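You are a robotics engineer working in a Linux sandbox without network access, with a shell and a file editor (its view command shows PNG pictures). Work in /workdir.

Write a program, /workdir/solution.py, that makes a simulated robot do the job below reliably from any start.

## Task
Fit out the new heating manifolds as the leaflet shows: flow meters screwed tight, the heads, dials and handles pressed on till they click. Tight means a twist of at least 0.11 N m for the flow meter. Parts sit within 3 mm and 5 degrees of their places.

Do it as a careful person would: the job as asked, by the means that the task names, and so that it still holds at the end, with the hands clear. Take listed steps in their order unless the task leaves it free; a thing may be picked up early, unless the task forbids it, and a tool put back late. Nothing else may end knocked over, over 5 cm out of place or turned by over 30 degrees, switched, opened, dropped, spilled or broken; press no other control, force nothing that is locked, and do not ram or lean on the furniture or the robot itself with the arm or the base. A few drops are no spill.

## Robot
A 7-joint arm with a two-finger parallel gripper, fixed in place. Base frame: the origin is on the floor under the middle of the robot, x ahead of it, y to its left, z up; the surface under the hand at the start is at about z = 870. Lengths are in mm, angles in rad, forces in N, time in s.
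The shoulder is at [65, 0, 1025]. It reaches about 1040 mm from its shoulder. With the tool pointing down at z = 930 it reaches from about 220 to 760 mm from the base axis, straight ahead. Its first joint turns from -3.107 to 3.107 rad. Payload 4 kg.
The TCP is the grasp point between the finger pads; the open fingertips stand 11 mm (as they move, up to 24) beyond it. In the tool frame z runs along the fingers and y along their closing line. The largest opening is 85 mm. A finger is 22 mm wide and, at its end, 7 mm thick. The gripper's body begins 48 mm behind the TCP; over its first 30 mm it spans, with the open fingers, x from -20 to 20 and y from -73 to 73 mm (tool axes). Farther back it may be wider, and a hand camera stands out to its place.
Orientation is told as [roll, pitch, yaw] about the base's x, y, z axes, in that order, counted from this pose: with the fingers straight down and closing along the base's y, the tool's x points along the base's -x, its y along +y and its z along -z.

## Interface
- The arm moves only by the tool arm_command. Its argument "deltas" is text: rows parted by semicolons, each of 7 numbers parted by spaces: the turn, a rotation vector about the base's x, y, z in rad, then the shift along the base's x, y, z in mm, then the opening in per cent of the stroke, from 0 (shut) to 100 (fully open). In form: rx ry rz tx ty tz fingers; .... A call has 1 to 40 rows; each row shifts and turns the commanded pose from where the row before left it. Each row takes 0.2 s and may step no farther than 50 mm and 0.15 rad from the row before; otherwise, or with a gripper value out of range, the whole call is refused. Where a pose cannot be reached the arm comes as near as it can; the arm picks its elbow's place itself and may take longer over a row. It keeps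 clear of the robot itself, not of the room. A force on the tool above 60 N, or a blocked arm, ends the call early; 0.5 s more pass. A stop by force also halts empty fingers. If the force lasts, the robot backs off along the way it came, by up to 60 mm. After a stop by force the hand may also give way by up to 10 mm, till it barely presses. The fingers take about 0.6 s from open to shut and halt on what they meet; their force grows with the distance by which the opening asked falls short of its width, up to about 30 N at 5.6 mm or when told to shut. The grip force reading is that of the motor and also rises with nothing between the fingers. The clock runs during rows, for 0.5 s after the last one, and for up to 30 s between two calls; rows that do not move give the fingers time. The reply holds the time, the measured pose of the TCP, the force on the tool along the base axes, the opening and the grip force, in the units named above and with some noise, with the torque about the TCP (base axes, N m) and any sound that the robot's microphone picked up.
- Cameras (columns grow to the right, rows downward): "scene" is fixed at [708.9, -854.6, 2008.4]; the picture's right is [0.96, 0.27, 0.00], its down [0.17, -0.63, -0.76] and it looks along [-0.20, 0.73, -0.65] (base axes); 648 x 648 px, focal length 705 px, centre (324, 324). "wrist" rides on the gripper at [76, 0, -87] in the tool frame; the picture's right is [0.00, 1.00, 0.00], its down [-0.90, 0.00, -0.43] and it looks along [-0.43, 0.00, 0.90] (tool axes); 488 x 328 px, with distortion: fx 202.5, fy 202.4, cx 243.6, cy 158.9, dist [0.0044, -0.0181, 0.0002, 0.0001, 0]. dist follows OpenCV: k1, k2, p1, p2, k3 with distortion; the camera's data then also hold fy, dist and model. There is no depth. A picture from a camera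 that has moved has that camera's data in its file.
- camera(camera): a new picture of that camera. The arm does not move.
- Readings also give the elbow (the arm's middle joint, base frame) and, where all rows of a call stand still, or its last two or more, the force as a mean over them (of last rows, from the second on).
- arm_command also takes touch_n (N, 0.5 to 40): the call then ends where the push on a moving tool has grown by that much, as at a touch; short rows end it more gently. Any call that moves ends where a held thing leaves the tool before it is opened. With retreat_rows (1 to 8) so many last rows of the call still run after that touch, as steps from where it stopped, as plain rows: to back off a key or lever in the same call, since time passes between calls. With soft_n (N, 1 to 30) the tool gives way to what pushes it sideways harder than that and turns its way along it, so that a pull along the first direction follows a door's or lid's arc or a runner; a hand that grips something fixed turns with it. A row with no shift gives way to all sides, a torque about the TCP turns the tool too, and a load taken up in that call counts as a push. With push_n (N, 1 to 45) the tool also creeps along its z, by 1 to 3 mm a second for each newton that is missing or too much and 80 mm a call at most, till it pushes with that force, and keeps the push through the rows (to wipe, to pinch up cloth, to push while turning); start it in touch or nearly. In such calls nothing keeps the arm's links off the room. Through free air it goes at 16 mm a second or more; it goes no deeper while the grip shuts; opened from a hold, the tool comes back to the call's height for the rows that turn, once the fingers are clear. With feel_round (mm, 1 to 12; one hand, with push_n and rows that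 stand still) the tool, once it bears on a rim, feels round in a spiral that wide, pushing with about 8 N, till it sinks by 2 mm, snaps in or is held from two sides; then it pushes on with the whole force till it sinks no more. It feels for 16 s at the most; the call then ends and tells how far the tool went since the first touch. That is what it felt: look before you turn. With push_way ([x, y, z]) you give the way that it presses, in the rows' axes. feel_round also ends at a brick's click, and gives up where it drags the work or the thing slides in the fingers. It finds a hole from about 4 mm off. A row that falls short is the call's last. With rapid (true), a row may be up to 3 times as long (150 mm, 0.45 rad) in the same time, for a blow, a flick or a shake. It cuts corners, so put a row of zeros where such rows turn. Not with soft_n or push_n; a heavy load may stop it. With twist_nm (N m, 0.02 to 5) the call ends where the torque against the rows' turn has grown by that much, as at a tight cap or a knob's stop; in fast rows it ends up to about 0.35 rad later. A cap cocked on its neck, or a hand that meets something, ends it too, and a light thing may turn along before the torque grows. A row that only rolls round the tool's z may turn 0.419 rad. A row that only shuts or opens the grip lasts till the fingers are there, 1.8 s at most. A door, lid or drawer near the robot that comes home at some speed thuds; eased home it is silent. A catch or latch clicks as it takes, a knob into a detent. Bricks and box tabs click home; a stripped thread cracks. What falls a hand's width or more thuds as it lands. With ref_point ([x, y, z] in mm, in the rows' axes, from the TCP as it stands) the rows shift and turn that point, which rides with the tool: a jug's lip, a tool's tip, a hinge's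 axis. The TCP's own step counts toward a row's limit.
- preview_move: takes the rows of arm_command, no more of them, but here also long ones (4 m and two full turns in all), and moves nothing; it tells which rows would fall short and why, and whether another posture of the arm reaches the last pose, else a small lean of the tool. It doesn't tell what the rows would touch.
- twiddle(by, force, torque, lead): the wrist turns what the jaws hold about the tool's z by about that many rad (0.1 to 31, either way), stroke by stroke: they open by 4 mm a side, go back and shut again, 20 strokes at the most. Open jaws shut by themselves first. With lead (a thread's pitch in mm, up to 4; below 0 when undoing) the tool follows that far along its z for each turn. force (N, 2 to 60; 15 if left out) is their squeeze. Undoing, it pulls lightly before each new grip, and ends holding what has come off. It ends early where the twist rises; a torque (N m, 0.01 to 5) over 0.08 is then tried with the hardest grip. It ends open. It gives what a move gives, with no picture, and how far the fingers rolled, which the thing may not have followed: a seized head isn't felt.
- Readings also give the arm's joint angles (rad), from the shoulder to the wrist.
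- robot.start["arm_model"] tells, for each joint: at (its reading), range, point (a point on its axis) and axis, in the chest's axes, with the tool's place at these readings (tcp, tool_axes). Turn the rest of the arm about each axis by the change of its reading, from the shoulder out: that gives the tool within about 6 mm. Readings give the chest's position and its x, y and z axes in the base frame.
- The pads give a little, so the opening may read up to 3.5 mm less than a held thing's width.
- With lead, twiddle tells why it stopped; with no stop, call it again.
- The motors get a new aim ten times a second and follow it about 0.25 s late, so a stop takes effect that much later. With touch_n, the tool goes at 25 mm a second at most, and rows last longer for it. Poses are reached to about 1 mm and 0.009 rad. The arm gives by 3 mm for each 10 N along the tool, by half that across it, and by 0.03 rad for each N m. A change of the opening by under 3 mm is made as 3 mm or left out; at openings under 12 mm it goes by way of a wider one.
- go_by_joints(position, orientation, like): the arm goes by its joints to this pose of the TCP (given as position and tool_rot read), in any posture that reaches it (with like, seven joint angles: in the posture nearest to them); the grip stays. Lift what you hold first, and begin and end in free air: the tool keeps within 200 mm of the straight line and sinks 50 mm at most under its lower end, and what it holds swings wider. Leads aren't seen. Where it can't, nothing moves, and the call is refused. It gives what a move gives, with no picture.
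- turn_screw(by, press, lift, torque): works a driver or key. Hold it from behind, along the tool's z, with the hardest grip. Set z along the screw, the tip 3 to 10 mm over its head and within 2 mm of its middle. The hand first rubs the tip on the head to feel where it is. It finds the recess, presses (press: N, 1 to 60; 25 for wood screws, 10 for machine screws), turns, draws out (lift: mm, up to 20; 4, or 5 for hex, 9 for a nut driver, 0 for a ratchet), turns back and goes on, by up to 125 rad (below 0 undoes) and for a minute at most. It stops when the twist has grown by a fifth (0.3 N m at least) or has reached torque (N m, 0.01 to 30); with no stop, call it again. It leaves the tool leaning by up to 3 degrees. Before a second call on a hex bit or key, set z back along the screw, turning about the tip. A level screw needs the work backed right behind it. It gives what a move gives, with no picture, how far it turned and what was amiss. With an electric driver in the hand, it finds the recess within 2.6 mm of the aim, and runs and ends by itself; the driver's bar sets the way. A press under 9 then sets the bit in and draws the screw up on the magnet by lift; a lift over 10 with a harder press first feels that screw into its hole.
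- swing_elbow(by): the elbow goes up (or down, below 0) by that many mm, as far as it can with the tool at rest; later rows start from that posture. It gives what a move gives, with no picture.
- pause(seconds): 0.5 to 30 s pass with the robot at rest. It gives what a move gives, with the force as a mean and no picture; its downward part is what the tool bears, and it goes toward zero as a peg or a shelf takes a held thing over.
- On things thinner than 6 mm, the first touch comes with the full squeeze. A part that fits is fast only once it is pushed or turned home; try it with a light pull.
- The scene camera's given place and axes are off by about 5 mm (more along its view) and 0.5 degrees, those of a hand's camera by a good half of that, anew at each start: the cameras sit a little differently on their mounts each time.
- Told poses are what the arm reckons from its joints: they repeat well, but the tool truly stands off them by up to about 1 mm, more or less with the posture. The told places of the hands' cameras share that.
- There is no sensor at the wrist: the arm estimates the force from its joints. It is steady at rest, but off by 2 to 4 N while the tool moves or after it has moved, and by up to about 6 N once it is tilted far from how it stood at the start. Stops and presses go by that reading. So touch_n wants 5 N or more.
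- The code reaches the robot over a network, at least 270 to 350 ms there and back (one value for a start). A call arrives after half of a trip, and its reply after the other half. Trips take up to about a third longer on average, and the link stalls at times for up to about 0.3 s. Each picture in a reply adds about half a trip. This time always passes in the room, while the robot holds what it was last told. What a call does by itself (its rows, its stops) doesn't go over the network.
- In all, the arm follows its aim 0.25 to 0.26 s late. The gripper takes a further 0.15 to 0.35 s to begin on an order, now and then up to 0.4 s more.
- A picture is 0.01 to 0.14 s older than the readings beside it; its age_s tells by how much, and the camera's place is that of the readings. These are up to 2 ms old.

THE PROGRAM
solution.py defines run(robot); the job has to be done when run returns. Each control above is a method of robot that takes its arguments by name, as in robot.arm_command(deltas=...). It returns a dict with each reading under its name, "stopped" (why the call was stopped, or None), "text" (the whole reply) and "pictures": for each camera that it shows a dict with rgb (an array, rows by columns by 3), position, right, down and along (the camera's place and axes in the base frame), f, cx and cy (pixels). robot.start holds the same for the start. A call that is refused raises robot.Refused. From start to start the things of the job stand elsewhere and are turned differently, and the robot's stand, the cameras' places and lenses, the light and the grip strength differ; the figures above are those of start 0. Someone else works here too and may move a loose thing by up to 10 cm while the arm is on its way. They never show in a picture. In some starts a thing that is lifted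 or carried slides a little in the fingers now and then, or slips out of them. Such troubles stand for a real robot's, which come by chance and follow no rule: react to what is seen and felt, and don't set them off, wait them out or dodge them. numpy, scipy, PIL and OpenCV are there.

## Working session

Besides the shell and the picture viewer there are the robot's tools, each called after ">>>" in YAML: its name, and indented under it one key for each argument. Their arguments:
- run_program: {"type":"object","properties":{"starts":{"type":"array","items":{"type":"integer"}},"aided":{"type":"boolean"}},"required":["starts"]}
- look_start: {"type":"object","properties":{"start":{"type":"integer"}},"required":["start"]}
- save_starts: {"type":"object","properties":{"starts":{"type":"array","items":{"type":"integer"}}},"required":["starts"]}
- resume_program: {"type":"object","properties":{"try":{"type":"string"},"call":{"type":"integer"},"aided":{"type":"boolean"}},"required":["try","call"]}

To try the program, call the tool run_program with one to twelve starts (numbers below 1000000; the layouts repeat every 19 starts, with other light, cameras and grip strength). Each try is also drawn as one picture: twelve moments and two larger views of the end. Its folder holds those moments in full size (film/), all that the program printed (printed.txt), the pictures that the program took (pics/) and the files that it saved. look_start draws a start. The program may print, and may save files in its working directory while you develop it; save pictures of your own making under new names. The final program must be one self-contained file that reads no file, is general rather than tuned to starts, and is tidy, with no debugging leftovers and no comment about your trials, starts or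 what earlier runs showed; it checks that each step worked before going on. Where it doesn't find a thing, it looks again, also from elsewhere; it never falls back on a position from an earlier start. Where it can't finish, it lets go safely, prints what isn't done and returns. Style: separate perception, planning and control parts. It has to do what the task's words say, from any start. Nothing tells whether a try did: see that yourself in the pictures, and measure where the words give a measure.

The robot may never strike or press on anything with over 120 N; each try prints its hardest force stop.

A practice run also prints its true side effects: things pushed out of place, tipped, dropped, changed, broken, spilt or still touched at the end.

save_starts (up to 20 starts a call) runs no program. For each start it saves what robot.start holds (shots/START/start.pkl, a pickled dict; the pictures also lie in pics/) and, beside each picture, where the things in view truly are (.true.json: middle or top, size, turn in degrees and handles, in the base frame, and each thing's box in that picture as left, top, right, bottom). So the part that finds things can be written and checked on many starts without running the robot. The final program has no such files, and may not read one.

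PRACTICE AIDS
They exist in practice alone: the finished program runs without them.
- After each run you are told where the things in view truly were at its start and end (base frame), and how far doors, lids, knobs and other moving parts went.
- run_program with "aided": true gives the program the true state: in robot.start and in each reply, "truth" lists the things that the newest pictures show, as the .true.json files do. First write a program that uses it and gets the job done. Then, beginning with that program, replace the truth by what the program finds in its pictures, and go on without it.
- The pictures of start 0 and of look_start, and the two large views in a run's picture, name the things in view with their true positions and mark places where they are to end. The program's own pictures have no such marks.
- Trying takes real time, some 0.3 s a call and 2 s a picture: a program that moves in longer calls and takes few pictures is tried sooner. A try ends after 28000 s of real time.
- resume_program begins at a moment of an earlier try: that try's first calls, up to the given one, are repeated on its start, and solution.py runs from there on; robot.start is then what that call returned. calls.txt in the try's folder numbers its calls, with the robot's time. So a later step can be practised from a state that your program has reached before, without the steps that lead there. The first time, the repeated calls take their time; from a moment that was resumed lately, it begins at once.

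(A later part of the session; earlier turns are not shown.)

View /workdir/dev/a.png

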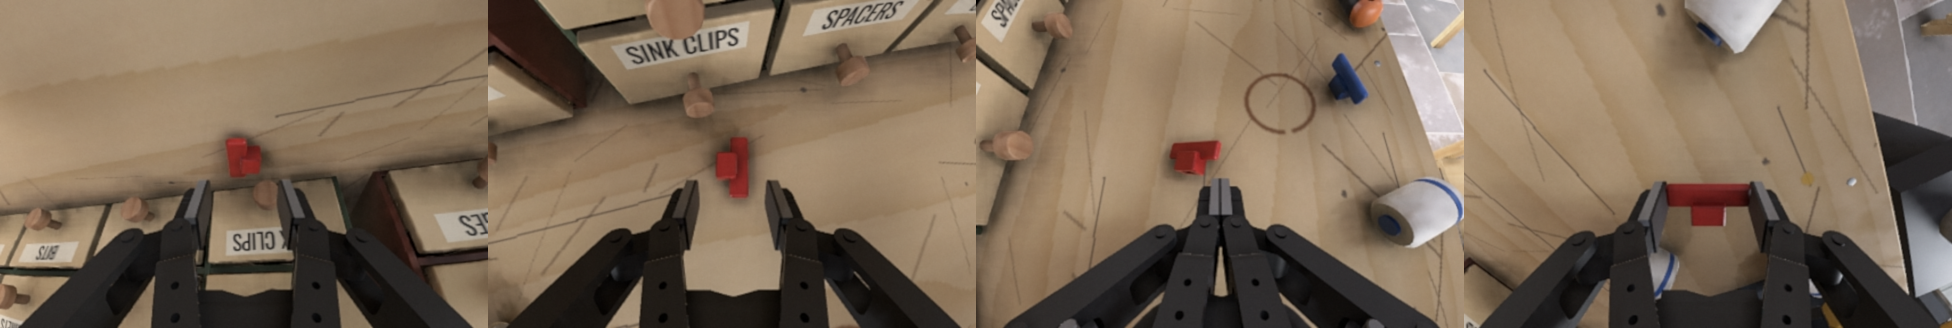

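```bash
cd /workdir && wc -l dev/src/*.py && cat dev/build.py dev/rec.py
```

```text
   290 dev/src/a_geometry.py
   248 dev/src/b_models.py
   174 dev/src/c_view.py
   244 dev/src/d_site.py
   300 dev/src/e_parts.py
   201 dev/src/g_motion.py
   316 dev/src/h_grasp.py
   146 dev/src/j_arm.py
   246 dev/src/k_skills.py
  2165 total
import glob,sys
def source(upto='z'):
    return ''.join(open(f).read() for f in sorted(glob.glob('/workdir/dev/src/*.py')) if f.split('/')[-1][0]<=upto)
if __name__=='__main__':
    s=source()
    open('/workdir/dev/sol.py','w').write(s)
    for extra in sys.argv[1:]: s+='\n\n'+open(extra).read()
    open('/workdir/solution.py','w').write(s)
import pickle, time, traceback, os
class Rec:
    """Logs every call to log.pkl (a stream of pickles)."""
    def __init__(s, robot):
        s.r = robot; s.start = robot.start; s.Refused = robot.Refused; s.f = open('log.pkl', 'wb'); s.n = 0; s.t = 0
        s.put(('start', {}, robot.start))
    def put(s, item): pickle.dump(item, s.f); s.f.flush()
    def __getattr__(s, name):
        def f(**kw):
            s.n += 1
            try: r = getattr(s.r, name)(**kw)
            except s.Refused as e:
                s.put((name, kw, 'refused ' + str(e))); raise
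            s.t = r.get('time', s.t)
            s.put((name, kw, {k: v for k, v in r.items() if k != 'pictures' or name == 'camera'})); return r
        return f
def site_state(site):
    return dict(M=site.manifold, bench=site.bench, block=site.block, clutter=[(c.pose, c.half) for c in site.clutter], bare=site.bare,
                parts=[(p.kind.name, p.pose, p.merit, p.fitted) for p in site.parts])
def instrument(job, robot):
    out = open('trace.txt', 'w')
    def say(*a): print(robot.n, '%.0fs' % robot.t, *a, file=out, flush=True)
    def where(p): return '%s%s t%.0f m%.2f' % (p.kind.name, apply(inverse(job.site.manifold), p.middle).round().astype(int).tolist(), np.degrees(p.tilt), p.merit)
    def wrap_(obj, name, before=None, after=None):
        f = getattr(obj, name)
        def g(*a, **k):
            if before: before(*a, **k)
            t = time.process_time()
            try: r = f(*a, **k)
            except Trouble as e:
                say('  TROUBLE in', name, e); raise
            if after: after(r, time.process_time() - t, *a, **k)
            return r
        setattr(obj, name, g)
    def snap(tag, **k): robot.put(('site', dict(tag=tag, **k), dict(site_state(job.site), correction=job.arm.correction)))
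    def picked(k, t, part, seat, *a):
        snap('pick', part=job.site.parts.index(part), seat=seat and seat.pose)
        say(' plan', where(part), 'NONE' if k is None else 'c%.1f w%.0f/%d sl%.0f lean%.0f -> %s%.0f %s' % (k.cost, k.grip.width, k.opening, np.degrees(k.grip.slant), np.degrees(angle_between(k.path[2][:3, 2], -Z)), k.landing.manner, np.degrees(angle_between(k.landing.pose[:3, 2], Z)), apply(inverse(job.site.manifold), k.landing.pose[:3, 3]).round().astype(int).tolist()), '%.1fs' % t)
    wrap_(job.planner, 'pick', after=picked)
    wrap_(job.lookout, 'set_up', after=lambda r, t: (snap('setup'), say('setup %.0fs' % t, (inverse(job.site.manifold) @ job.site.bench)[:2, 3].round(1), '%.2fdeg' % np.degrees(yaw_of(inverse(job.site.manifold) @ job.site.bench)), 'clutter', [(apply(inverse(job.site.manifold), c.pose[:3, 3]).round().tolist(), round(c.half[0])) for c in job.site.clutter], len(job.site.bare), '; '.join(where(p) for p in job.site.parts))))
    wrap_(job.lookout, 'search', after=lambda r, t, *a: say('search', '; '.join(where(p) for p in job.site.loose)))
    wrap_(job.hand, 'take', after=lambda r, t, p, *a: say('  took w%.1f' % job.arm.opening, where(p)))
    wrap_(job.hand, 'lower', after=lambda r, t, *a: say('  lowered %.1f' % r, job.arm.stopped and 'touch', job.arm.heard, job.arm.force))
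    wrap_(job.hand, 'feel_in', after=lambda r, t, *a: say('  felt', job.arm.reading.get('the tool went since the first touch'), job.arm.stopped, job.arm.heard))
    wrap_(job, 'advance')
    fih = fit_in_hand
    def fit_in_hand_(kind, T, view, *a):
        S, m = fih(kind, T, view, *a); R = view.tool[:3, :3]
        robot.put(('inhand', dict(kind=kind.name), dict(T=T, S=S, correction=job.arm.correction)))
        say('  inhand', (apply(S - T, kind.pivot) @ R).round(1), np.degrees(turn_between(T, S) @ R).round(1), 'm%.2f w%.1f' % (m, job.arm.opening)); return S, m
    globals()['fit_in_hand'] = fit_in_hand_
    job.say = say; globals()['say'] = say
    return say
```

```bash
cd /workdir && cat dev/src/a_geometry.py dev/src/b_models.py dev/src/c_view.py
```

```text
"""Fits out a pair of heating manifolds in the order of their leaflet.

Valve inserts and then heads go on the return bar, flow meters on the flow bar,
and last come the dials and the handles, red for flow and blue for return.
A part that does not lie ready for a grip from above is first stood up on the
bench or in the drilled block. Lengths are in mm, angles in rad, forces in N.

Parts of the program: geometry, models, perception, planning, control, the job.
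"""
import itertools
from dataclasses import dataclass, field, replace
from functools import cached_property, lru_cache

import cv2
import numpy as np
from scipy import ndimage
from scipy.linalg import block_diag
from scipy.optimize import least_squares
from scipy.spatial.transform import Rotation

# =============================================================================
# Geometry
# =============================================================================

X, Y, Z = np.eye(3)


def norm(v):
    return np.linalg.norm(v, axis=-1)


def unit(v):
    return v / np.maximum(norm(v), 1e-9)[..., None]


def wrap(angle):
    return (angle + np.pi) % (2 * np.pi) - np.pi


def circle(count):
    return np.arange(count) * 2 * np.pi / count


def heading(angle):
    """Level unit vectors at these angles from the x axis."""
    return np.stack([np.cos(angle), np.sin(angle), np.zeros_like(angle)], -1)


def pose(position=(0, 0, 0), rotation=np.eye(3)):
    """A 4 x 4 pose, or a stack of them."""
    position = np.asarray(position, float)
    shape = np.broadcast_shapes(position.shape[:-1], rotation.shape[:-2])
    result = np.zeros(shape + (4, 4))
    result[..., :3, :3], result[..., :3, 3], result[..., 3, 3] = rotation, position, 1
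    return result


def rotation_by(vector):
    vector = np.asarray(vector, float)
    return Rotation.from_rotvec(vector.reshape(-1, 3)).as_matrix().reshape(vector.shape + (3,))


def turn(axis, angle):
    """The pose that turns about an axis through the origin."""
    return pose(rotation=rotation_by(np.multiply.outer(angle, axis)))


def frame(z_axis, x_hint):
    """The rotation with this z axis and its x axis nearest to the hint."""
    z_axis = unit(np.asarray(z_axis, float))
    y_axis = unit(np.cross(z_axis, x_hint))
    return np.stack(np.broadcast_arrays(np.cross(y_axis, z_axis), y_axis, z_axis), -1)


def inverse(T):
    back = np.swapaxes(T[..., :3, :3], -1, -2)
    return pose(-(back @ T[..., :3, 3:])[..., 0], back)


def apply(T, points):
    """Points (n x 3, or a single one) moved by a pose or by each pose of a stack."""
    points = np.asarray(points, float)
    if points.ndim == 1:
        return T[..., :3, :3] @ points + T[..., :3, 3]
    return points @ np.swapaxes(T[..., :3, :3], -1, -2) + T[..., None, :3, 3]


def shifted(T, offset):
    return pose(T[..., :3, 3] + offset, T[..., :3, :3])


def nudged(T, step, pivot=(0, 0, 0)):
    """A pose shifted by step[:3] and turned by step[3:] about its own point `pivot`."""
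    rotation = rotation_by(step[..., 3:]) @ T[..., :3, :3]
    return pose(apply(T, pivot) + step[..., :3] - rotation @ np.asarray(pivot, float), rotation)


def turn_between(a, b):
    """The rotation vector, in base axes, that takes pose a to pose b."""
    change = b[..., :3, :3] @ np.swapaxes(a[..., :3, :3], -1, -2)
    return Rotation.from_matrix(change.reshape(-1, 3, 3)).as_rotvec().reshape(change.shape[:-1])


def yaw_of(T):
    return np.arctan2(T[1, 0], T[0, 0])


def angle_between(a, b):
    return np.arccos(np.clip(np.sum(unit(a) * unit(b), -1), -1, 1))


@dataclass(frozen=True, eq=False)
class Solid:
    """A box, or a cylinder along its own z axis. The bevels round off its lower and upper edges."""
    pose: np.ndarray
    half: np.ndarray
    round: bool = False
    colour: str = ''
    bevels: tuple = (0, 0)

    def moved(self, T):
        return Solid(T @ self.pose, self.half, self.round, self.colour, self.bevels)

    def rounded(self, *bevels):
        return replace(self, bevels=bevels)

    def local(self, points):
        return (points - self.pose[:3, 3]) @ self.pose[:3, :3]

    def distance(self, points):
        """Signed distance of points from the surface."""
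        p = np.abs(self.local(points))
        if self.round:
            gaps = [np.hypot(p[..., 0], p[..., 1]) - self.half[0], p[..., 2] - self.half[2]]
        else:
            gaps = [p[..., i] - self.half[i] for i in range(3)]
        outside = np.sqrt(sum(np.maximum(gap, 0) ** 2 for gap in gaps))
        return outside + np.minimum(np.maximum.reduce(gaps), 0)

    def entry(self, eye, rays):
        """How far along each unit ray from the eye the solid begins; infinite for a miss."""
        start, rays = self.local(eye), rays @ self.pose[:3, :3] + 1e-9
        low, high = (-self.half - start) / rays, (self.half - start) / rays
        enter, leave = np.minimum(low, high), np.maximum(low, high)
        if self.round:
            spread = rays[..., 0] ** 2 + rays[..., 1] ** 2
            middle = -(rays[..., :2] @ start[:2]) / spread
            square = middle ** 2 - (start[:2] @ start[:2] - self.half[0] ** 2) / spread
            chord = np.sqrt(np.maximum(square, 0))
            enter[..., 0] = enter[..., 1] = middle - chord
            leave[..., 0] = leave[..., 1] = middle + chord
        enter = np.maximum(np.maximum(enter[..., 0], enter[..., 1]), enter[..., 2])
        leave = np.minimum(np.minimum(leave[..., 0], leave[..., 1]), leave[..., 2])
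        return np.where((enter < leave) & (enter > 0), enter, np.inf)

    def edges(self, eye, spacing=2.0):
        """Points on the lines that may show as edges from the eye.

        Also returns their tangents, and how the bevels seem to shift them.
        """
        def line(middle, axis):
            length = self.half @ axis
            count = max(1, int(2 * length / spacing))
            steps = (np.arange(count) + 0.5) / count * 2 - 1
            return middle + np.outer(steps * length, axis), np.tile(axis, (count, 1))

        if self.round:
            radius, (x, y, _) = self.half[0], self.local(eye)
            angles = circle(max(8, int(2 * np.pi * radius / spacing)))
            lines = [(heading(angles) * radius + Z * end * self.half[2], heading(angles + np.pi / 2))
                     for end in (-1, 1)]
            graze = np.arccos(radius / max(np.hypot(x, y), radius))
            lines += [line(heading(np.arctan2(y, x) + side * graze) * radius, Z) for side in (-1, 1)]
        else:
            lines = [line((a * u + b * v) * self.half, axis)
                     for u, v, axis in ((X, Y, Z), (Y, Z, X), (Z, X, Y))
                     for a, b in itertools.product((-1, 1), repeat=2)]
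        points, tangents = map(np.vstack, zip(*lines))
        corners = np.sign(points) * (1 - np.abs(tangents))
        if self.round:
            corners[:, :2] = unit(points[:, :2])
        across = unit(np.cross(tangents, points - self.local(eye)))
        jut = np.sum(corners * across, 1)
        insets = np.where(points[:, 2] > 0, *self.bevels[::-1]) * (np.clip(jut, -1, 1) - jut)
        axes = self.pose[:3, :3].T
        return apply(self.pose, points), tangents @ axes, insets[:, None] * across @ axes

    def patches(self, spacing):
        """Middles of small patches that tile the surface, with their normals times their areas."""
        def cells(half):
            count = max(1, round(2 * half / spacing))
            return ((np.arange(count) + 0.5) / count * 2 - 1) * half

        tiles = []
        if self.round:
            radius, length = self.half[0], self.half[2]
            ring = heading(circle(max(8, round(2 * np.pi * radius / spacing))))
            area = 4 * np.pi * radius * length / len(ring) / len(cells(length))
            tiles += [(ring * radius + Z * z, ring * area) for z in cells(length)]
            radii = cells(radius / 2) + radius / 2
            for r, end in itertools.product(radii, (-Z, Z)):
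                ring = heading(circle(max(4, round(2 * np.pi * r / spacing))))
                area = 2 * np.pi * r * radius / len(radii) / len(ring)
                tiles.append((ring * r + end * length, ring * 0 + end * area))
        else:
            for (u, v, w), end in itertools.product(((X, Y, Z), (Y, Z, X), (Z, X, Y)), (-1, 1)):
                face = np.array([a * u + b * v for a in cells(self.half @ u) for b in cells(self.half @ v)])
                area = 4 * (self.half @ u) * (self.half @ v) / len(face)
                tiles.append((face + end * w * self.half, face * 0 + end * w * area))
        points, normals = map(np.vstack, zip(*tiles))
        return apply(self.pose, points), normals @ self.pose[:3, :3].T

    def outline(self):
        """Points whose convex hull is the solid."""
        if self.round:
            rim = heading(circle(24)) * self.half[0]
            points = np.vstack([rim - Z * self.half[2], rim + Z * self.half[2]])
        else:
            points = np.array(list(itertools.product((-1, 1), repeat=3))) * self.half
        return apply(self.pose, points)

    def skin(self, spacing):
        """Points all over the surface, edges included."""
        def steps(half):
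            return np.linspace(-half, half, int(np.ceil(2 * half / spacing)) + 1)

        if self.round:
            radius, length = self.half[0], self.half[2]
            rim = heading(circle(max(8, int(2 * np.pi * radius / spacing)))) * radius
            disc = np.array([[x, y, 0] for x in steps(radius) for y in steps(radius)] + [[0, 0, 0]])
            disc = disc[norm(disc) < radius - 1]
            points = np.vstack([rim + Z * z for z in steps(length)]
                               + [disc + Z * length, disc - Z * length])
        else:
            points = np.array(list(itertools.product(*map(steps, self.half))))
            points = points[np.isclose(np.abs(points), self.half).any(1)]
        return apply(self.pose, points)


def box(x, y, z, colour=''):
    """A box between the limits given for each axis."""
    limits = np.array([x, y, z], float)
    return Solid(pose(limits.mean(1)), np.abs(limits[:, 1] - limits[:, 0]) / 2, False, colour)


def rod(start, end, diameter, colour=''):
    start, end = np.array(start, float), np.array(end, float)
    axes = frame(end - start, Y if abs(unit(end - start)[0]) > 0.9 else X)
    half = np.array([diameter, diameter, norm(end - start)]) / 2
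    return Solid(pose((start + end) / 2, axes), half, True, colour)


def post(diameter, bottom, top, colour='', at=(0, 0)):
    return rod((*at, bottom), (*at, top), diameter, colour)


def moved(solids, T):
    return [solid.moved(T) for solid in solids]


def clearance(solids, points, reach=60.0):
    """Distance of each point from the nearest solid, up to `reach`."""
    flat = points.reshape(-1, 3)
    result = np.full(len(flat), reach)
    if len(flat):
        low, high = flat.min(0) - reach, flat.max(0) + reach
        x, y, z = flat.T.copy()
        for solid in solids:
            centre, span = solid.pose[:3, 3], np.abs(solid.pose[:3, :3]) @ solid.half
            if np.any(centre + span < low) or np.any(centre - span > high):
                continue
            near = np.flatnonzero((z < centre[2] + span[2] + reach)
                                  & (np.abs(x - centre[0]) < span[0] + reach)
                                  & (np.abs(y - centre[1]) < span[1] + reach))
            result[near] = np.minimum(result[near], solid.distance(flat[near]))
    return result.reshape(points.shape[:-1])


def cast(solids, eye, rays):
    """The distance to, and the number of, the first solid along each ray (-1 for none)."""
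    entries = np.array([np.full(rays.shape[:-1], np.inf)] + [s.entry(eye, rays) for s in solids])
    return entries.min(0), entries.argmin(0) - 1


def hidden(solids, eye, points, slack=0.5):
    """Which points cannot be seen from the eye."""
    sight = np.linspace(points.mean(0), eye, 24)
    slop = norm(points - sight[0]).max() + norm(sight[1] - sight[0])
    solids = [solid for solid in solids if solid.distance(sight).min() < slop]
    return cast(solids, eye, unit(points - eye))[0] < norm(points - eye) - slack


# =============================================================================
# Models
# =============================================================================

# --- The manifolds. Their frame lies on the bench midway between the dial
# --- pockets; x points from the flow bar to the return bar, y to the ball valves.

BAR = 42.0
FLOW_PORTS = [np.array([-BAR, -58.0 - 50 * i, 76.0]) for i in range(4)]
RETURN_PORTS = [np.array([BAR, -83.0 - 50 * i, 74.0]) for i in range(4)]
POCKETS = {'red': np.array([-BAR, 0.0, 76.0]), 'blue': np.array([BAR, 0.0, 76.0])}
SPINDLES = {'red': np.array([-BAR, 65.0, 76.0]), 'blue': np.array([BAR, 65.0, 76.0])}
PLATE = box((-86, 86), (-305, 106), (0, 12), 'dark')


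def manifold_solids():
    solids = [PLATE, box((-62, 62), (-42, -17), (12, 22), 'steel'),
              box((-62, 62), (-270, -245), (12, 22), 'steel')]
    for x in (-BAR, BAR):
        solids += [box((x - 16, x + 16), (-271, 26), (22, 54), 'steel'),
                   rod((x, -285, 38), (x, -271, 38), 31, 'brass'),
                   rod((x, 26, 38), (x, 41, 38), 35, 'brass'),
                   rod((x, 41, 38), (x, 89, 38), 30, 'brass'),
                   rod((x, 89, 38), (x, 103, 38), 35, 'brass'),
                   post(18, 54, 76, 'brass', (x, 0)),
                   post(20, 50, 66, 'brass', (x, 65)),
                   box((x - 3, x + 3), (60, 70), (66, 76), 'steel')]
    for x, y, top in FLOW_PORTS + RETURN_PORTS:
        solids += [post(28, 54, top, 'brass', (x, y)),
                   rod((x - 41, y, 38), (x - 25, y, 38), 21, 'brass'),
                   rod((x - 25, y, 38), (x - 16, y, 38), 26, 'brass')]
    return solids + [post(34, 54, 62, 'steel', port[:2]) for port in RETURN_PORTS]


MANIFOLD = manifold_solids()

# --- The drilled block. Its frame lies on the bench under the first row of holes.

BLOCK = box((-83, 83), (-22, 156), (0, 26), 'wood')
WIDE_HOLES = [np.array([x, y, 26.0]) for y in (0, 60) for x in (-69, -23, 23, 69)]
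NARROW_HOLES = [np.array([x, 130, 26.0]) for x in (-45, 45)]
WIDE_BORE, NARROW_BORE = 16.6, 8.6

# --- The bench. Its frame lies on the front edge, with x across the top.

BENCH_LEVEL = 870.0
BENCH_TOP = box((0, 900), (-2000, 2000), (-60, 0), 'wood')
BENCH_DEPTH = 376.0     # as far as the knobs of the drawers at its back
DRAWERS = box((BENCH_DEPTH + 33, 900), (-2000, 2000), (0, 900), 'any')
KNOB_ROWS = [box((BENCH_DEPTH, BENCH_DEPTH + 35), (-2000, 2000), heights, 'any')
             for heights in ((15, 43), (97, 125), (179, 207), (260, 900))]

# --- The parts. A part's z runs up from the end that goes on the manifold.


@dataclass(frozen=True, eq=False)
class Waist:
    """A stretch of a part that the pads can take between them."""
    width: float
    low: float
    high: float
    across: tuple = (1, 0, 0)
    flat: float = 0.0       # the breadth of its faces; none where it is round
< truncated lines 356-369 >
...at = 0.0   # the length of the shank, if it has one
    holes: tuple = ()       # the block's holes in which it can stand

    @cached_property
    def pivot(self):
        return Z * self.middle

    @cached_property
    def lying(self):
        """The tilt at which it lies on its side."""
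        return next(tilt for tilt in self.tilts if 60 < tilt < 120)

    @cached_property
    def round(self):
        return self.solids[0].round

    @cached_property
    def hull(self):
        return np.vstack([solid.outline()[::2 if solid.round else 1] for solid in self.solids])

    @cached_property
    def skin(self):
        return np.vstack([solid.skin(5.0) for solid in self.solids])

    @cached_property
    def patches(self):
        """Middles, normals times areas, and colour numbers of patches of the painted surface."""
        tiles = []
        for solid in self.solids:
            points, normals = solid.patches(6.0)
            bare = clearance(self.solids, points + 0.05 * unit(normals)) > 0
            if solid.colour in PAINTS:
                tiles.append((points[bare], normals[bare], [PAINTS.index(solid.colour)] * bare.sum()))
        points, normals, paints = map(np.concatenate, zip(*tiles))
        return points, normals, paints.astype(int)


PAINTS = ('red', 'blue', 'white', 'brass')

INSERT = Kind('valve insert',
              [post(15.5, 0, 14.5, 'brass').rounded(1.2, 0), post(22, 14.5, 30.7, 'brass').rounded(1, 1.6),
               post(4, 30.7, 36, 'steel')],
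              signs=('brass',), middle=20, tilts=(0, 79), waists=(Waist(22, 15, 30),),
              tips=17.5, slant=0.55, shoulder=14.5, holes=WIDE_HOLES)
HEAD = Kind('valve head',
            [post(40.2, 0, 6.2, 'white').rounded(1.8, 0), post(40.2, 6.2, 10.7, 'blue'),
             post(40.2, 10.7, 50.2, 'white').rounded(0, 5.5), post(15.7, 50.2, 53, 'blue'),
             post(30, -0.1, 1, 'dark')],
            signs=('white',), middle=25, tilts=(90, 0, 170), waists=(Waist(40, 1, 47),), tips=20)
METER = Kind('flow meter',
             [post(15, 0, 13, 'brass').rounded(2, 0), post(27, 13, 31.6, 'red').rounded(0.5, 2.7),
              post(17.3, 31.6, 66, 'white').rounded(0, 3.1)],
             signs=('red',), middle=24, tilts=(98.5, 0, 180),
             waists=(Waist(27, 13, 31), Waist(17, 33, 63, cost=0.8)),
             tips=22, shoulder=13, holes=WIDE_HOLES)
DIALS = {colour: Kind(f'{colour} dial',
                      [post(7.3, 0, 16.2, 'brass'), post(40, 16.2, 32, colour).rounded(0.5, 2.6),
                       post(34.8, 32, 32.3, 'white')],
                      signs=(colour, 'white'), middle=24, tilts=(0, 46, 90, 180),
                      waists=(Waist(40, 16, 32), Waist(7.5, 0, 15, cost=2.0)),
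                      tips=19, shoulder=16, holes=NARROW_HOLES)
         for colour in ('blue', 'red')}
HANDLES = {colour: Kind(f'{colour} handle',
                        [box((-11, 11), (-8, 8), (0, 16), colour).rounded(1.8, 1.8),
                         box((-27, 27), (-3.2, 3.2), (11.8, 28), colour).rounded(3.2, 3.2)],
                        signs=(colour,), middle=16, tilts=(90, 0, 180),
                        waists=(Waist(16, 0, 16, (0, 1, 0), flat=20), Waist(54, 12, 28, flat=6),
                                Waist(22, 0, 11, flat=14)),
                        tips=4)
           for colour in ('blue', 'red')}
STOCK = {INSERT: 4, HEAD: 4, METER: 4, **dict.fromkeys([*DIALS.values(), *HANDLES.values()], 1)}


@dataclass(eq=False)
class Part:
    kind: Kind
    pose: np.ndarray
    merit: float = 0.0
    fitted: bool = False
    setbacks: int = 0
    shunned: list = field(default_factory=list)     # poses of the tool in which a grip failed

    @property
    def solids(self):
        return moved(self.kind.solids, self.pose)

    @property
    def middle(self):
        return apply(self.pose, self.kind.pivot)

    @property
    def tilt(self):
        return angle_between(self.pose[:3, 2], Z)


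@dataclass(eq=False)
class Seat:
    """A place on the manifolds. `base` is the seat that has to be filled before it."""
    kind: Kind
    pose: np.ndarray
    base: 'Seat' = None
    filled: bool = False


def seats_on(manifold):
    """All seats, in the order of the leaflet."""
    inserts = [Seat(INSERT, manifold @ pose(port - Z * INSERT.shoulder)) for port in RETURN_PORTS]
    heads = [Seat(HEAD, manifold @ pose(port - Z * 6), base) for port, base in zip(RETURN_PORTS, inserts)]
    meters = [Seat(METER, manifold @ pose(port - Z * 12)) for port in FLOW_PORTS]
    dials = [Seat(kind, manifold @ pose(POCKETS[colour] - Z * kind.shoulder))
             for colour, kind in DIALS.items()]
    handles = [Seat(kind, manifold @ pose(SPINDLES[colour] - Z * 10) @ turn(Z, np.pi / 2))
               for colour, kind in HANDLES.items()]
    return inserts + heads + meters + dials + handles


# --- The hand, in the tool frame.

STROKE = 85.0
PAD_WIDTH, PAD_LENGTH = 22.0, 37.5
CAMERA_MOUNT = pose((76, 0, -87), frame((-0.43, 0, 0.903), Y))


def fingertip(opening):
    """How far the fingertips stand beyond the TCP at this opening."""
    return np.sqrt(57.5 ** 2 - (opening / 2 - 5.7) ** 2) - 33.0


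def link(a, b, width, depth):
    """A bar of the finger linkage between two joints given as (y, z)."""
    a, b = np.array([0, *a], float), np.array([0, *b], float)
    half = np.array([depth, width, norm(b - a) + 0.7 * width]) / 2
    return Solid(pose((a + b) / 2, frame(b - a, X)), half)


def finger_solids(opening):
    """Pads first, then what carries them."""
    face, tip = opening / 2, fingertip(opening)
    knuckle = (62.0, -70 - 0.22 * opening)
    pad = [box((-11, 11), (face, face + 7.5), (tip - PAD_LENGTH, tip)),
           box((-7.5, 7.5), (face + 7.5, face + 13), (tip - PAD_LENGTH, tip - 6))]
    linkage = [box((-14, 14), (face + 1, face + 15), (tip - 51, tip - PAD_LENGTH)),
               link((face + 8, tip - 46), (face + 25.7, tip - 52), 13, 28),
               link((face + 25.7, tip - 51), knuckle, 14, 28),
               link((13, -77.5), (face + 7.5, tip - 45), 12, 39)]
    other = turn(Z, np.pi)
    return pad + moved(pad, other), linkage + moved(linkage, other)


HAND_BODY = [box((-16, 16), (-19, 19), (-70, -50)),
             box((-20, 20), (-62, 62), (-100, -66)),
             post(77, -250, -103),
             box((-57, -33), (-18, 18), (-123, -85)),
             Solid(CAMERA_MOUNT @ pose((0, 0, -12)), np.array([16.0, 14, 13])),
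             link((0, 0), (0, 38), 12, 10).moved(pose((34, 0, -124), frame((0.91, 0, 0.42), Y))),
             box((30, 79), (-52, 52), (-177, -146))]


def hand_solids(opening):
    pads, linkage = finger_solids(opening)
    return pads + linkage + HAND_BODY


@lru_cache(maxsize=None)
def hand_points(opening, coarse=False):
    """Points on the hand at an opening in whole mm, and the berth that each should be given."""
    spacings = (14, 30, 35) if coarse else (4, 7.5, 16)
    groups = [np.vstack([solid.skin(spacing) for solid in solids])
              for solids, spacing in zip((*finger_solids(opening), HAND_BODY), spacings)]
    return np.vstack(groups), np.repeat((0.0, 1.0, 6.0), [len(group) for group in groups])


# =============================================================================
# Perception: pictures
# =============================================================================

def ramp(value, low, high):
    return np.clip((value - low) / (high - low), 0, 1)


def peak(before, at, after):
    """Where, from the middle one, the parabola through three values has its top."""
    return np.clip(0.5 * (after - before) / np.maximum(2 * at - before - after, 1e-9), -0.5, 0.5)


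@dataclass(frozen=True)
class Lens:
    """Takes points in a camera's own frame to pixels, and pixels to rays."""
    focal: tuple
    centre: tuple
    distortion: tuple
    size: tuple

    def bend(self, flat):
        k1, k2, p1, p2, k3 = self.distortion
        x, y = flat[..., 0], flat[..., 1]
        r = np.minimum(x * x + y * y, 2.5)
        gain = 1 + r * (k1 + r * (k2 + r * k3))
        return np.stack([x * gain + 2 * p1 * x * y + p2 * (r + 2 * x * x),
                         y * gain + p1 * (r + 2 * y * y) + 2 * p2 * x * y], -1)

    def project(self, points):
        flat = points[..., :2] / np.maximum(points[..., 2:], 1.0)
        return self.bend(np.clip(flat, -4, 4)) * self.focal + self.centre

    def rays(self, pixels):
        seen = (np.asarray(pixels, float) - self.centre) / self.focal
        flat = seen.copy()
        for _ in range(5):
            flat += seen - self.bend(flat)
        return unit(np.concatenate([flat, np.ones_like(flat[..., :1])], -1))


@lru_cache(maxsize=2)
def all_rays(lens):
    return lens.rays(np.dstack(np.meshgrid(*map(np.arange, lens.size[::-1]))))


# How much a pixel looks like a material (0 to 1), from its redness, yellowness and
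# brightness against the wood. The last one serves to find holes.
LOOKS = {
    'red': lambda red, yellow, light: ramp(red - 0.5 * yellow, 0.3, 0.65),
    'blue': lambda red, yellow, light: ramp(-red - yellow, 0.58, 0.88),
    'white': lambda red, yellow, light: (
        ramp(-yellow - 0.5 * red, 0.08, 0.2) * ramp(-red - yellow, 0.75, 0.55) * ramp(red, 0.2, 0.05)
        * (ramp(light, -1.6, -1.1) + ramp(light, -0.9, -0.5)) / 2),
    'brass': lambda red, yellow, light: ramp(yellow, 0.18, 0.42) * ramp(red - 0.5 * yellow, 0.45, 0.2),
    'dark': lambda red, yellow, light: ramp(light, -0.5, -1.0) * ramp(yellow, 0.0, -0.15),
    'black': lambda red, yellow, light: ramp(light, -1.1, -1.4) * ramp(yellow, 0.0, -0.15),
    'wood': lambda red, yellow, light: ramp(np.abs(yellow), 0.2, 0.1) * ramp(np.abs(red), 0.18, 0.1),
    'hollow': lambda red, yellow, light: ramp(
        cv2.medianBlur(np.uint8(light * 50 + 180), 31) / np.float32(50) - 3.6 - light, 0.3, 0.9),
    'light': lambda red, yellow, light: np.maximum(light, -1.2)}


class View:
    """A picture with its camera. The tool's pose and the opening are given for the hand's camera."""

    def __init__(self, picture, tool=None, opening=None, correction=np.eye(4)):
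        self.rgb = np.asarray(picture['rgb'])
        axes = np.array([picture['right'], picture['down'], picture['along']], float).T
        self.told = pose(picture['position'], Rotation.from_matrix(axes).as_matrix())
        self.lens = Lens((picture['f'], picture.get('fy', picture['f'])), (picture['cx'], picture['cy']),
                         tuple(picture.get('dist', np.zeros(5))), self.rgb.shape[:2])
        self.tool, self.opening = tool, opening
        self.layers = {}
        self.correct(correction)

    def correct(self, correction):
        """Allows for the way in which the camera really sits on its mount."""
        self.pose = self.told @ correction
        self.eye = self.pose[:3, 3]

    def project(self, points, camera=None):
        camera = self.pose if camera is None else camera
        return self.lens.project((points - camera[:3, 3]) @ camera[:3, :3])

    def rays(self, pixels):
        return self.lens.rays(pixels) @ self.pose[:3, :3].T

    def scale(self, points):
        """Pixels per mm at these points."""
        return self.lens.focal[0] / np.maximum((points - self.eye) @ self.pose[:3, 2], 1.0)

    @staticmethod
    def read(image, pixels):
        """Interpolated values of an image; zero outside of it."""
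        flat = pixels.reshape(-1, 2).astype(np.float32)
        padded = np.pad(flat, ((0, -len(flat) % 512 if len(flat) else 512), (0, 0)))
        values = cv2.remap(image, padded.reshape(-1, 512, 2), None, cv2.INTER_LINEAR)
        values = values.reshape((-1,) + image.shape[2:])[:len(flat)]
        return values.reshape(pixels.shape[:-1] + image.shape[2:])

    def render(self, solids):
        """For each pixel, the distance to and the number of the solid seen (-1 for none)."""
        size = self.lens.size
        depth, number = np.full(size, np.inf, np.float32), np.full(size, -1)
        for i, solid in enumerate(moved(solids, inverse(self.pose))):
            points = solid.outline()
            ahead = points[:, 2] > 5
            if ahead.any():
                pixels = self.lens.project(points) if ahead.all() else np.array([(0, 0), size[::-1]])
                left, top = np.maximum(pixels.min(0) - 2, 0).astype(int)
                right, bottom = np.maximum(pixels.max(0) + 3, 0).astype(int)
                window = np.s_[top:bottom, left:right]
                entry = solid.entry(np.zeros(3), all_rays(self.lens)[window])
                number[window][entry < depth[window]] = i
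                depth[window] = np.minimum(depth[window], entry)
        return depth, number

    @cached_property
    def hand(self):
        """The solids of the hand that can get into the picture."""
        if self.tool is None:
            return []
        pads, linkage = finger_solids(self.opening)
        return moved(pads + linkage + HAND_BODY[:2], self.tool)

    @cached_property
    def open_sight(self):
        """One where the hand leaves the view free."""
        sight = np.ones(self.lens.size, np.uint8)
        for solid in self.hand:
            hull = cv2.convexHull(np.round(self.project(solid.outline())).astype(np.int32))
            cv2.fillConvexPoly(sight, hull, 0)
        return cv2.erode(sight, np.ones((5, 5)), borderValue=0)

    @cached_property
    def smooth(self):
        return cv2.GaussianBlur(self.rgb.astype(np.float32), (0, 0), 0.6)

    def tints(self):
        """Redness, yellowness and brightness as log ratios, counted from those of the wood."""
        red, green, blue = np.log(self.smooth + 4).transpose(2, 0, 1)
        tints = np.stack([red - green, green - blue, red])
        wood = (np.abs(tints[0] - 0.28) < 0.2) & (np.abs(tints[1] - 0.38) < 0.22) & (red > 4)
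        usual = np.median(tints[:, wood], 1) if wood.mean() > 0.03 else np.array([0.2, 0.3, 4.9])
        return tints - usual.astype(np.float32)[:, None, None]

    def layer(self, name):
        if name not in self.layers:
            if name == 'gleam':
                layer = np.log(np.clip(self.smooth[..., 0] - self.smooth[..., 2], 15, 110))
            else:
                layer = LOOKS[name](*self.tints())
            self.layers[name] = layer.astype(np.float32)
        return self.layers[name]

    @cached_property
    def paints(self):
        tints = self.tints()
        shares = {paint: LOOKS[paint](*tints) for paint in PAINTS}
        shares['white'] = np.maximum(shares['white'], ramp(self.smooth.min(-1), 200, 225))
        return np.dstack(list(shares.values())).astype(np.float32)


def mosaic(views, name, points):
    """The mean of a layer at points in space, and in how many pictures each point is."""
    total, count = 0, 0.0
    for view in views:
        pixels = view.project(points)
        sight = view.read(view.open_sight, pixels)
        total, count = total + sight * view.read(view.layer(name), pixels), count + sight
    return (total / (count + 0.3)).astype(np.float32), count
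```

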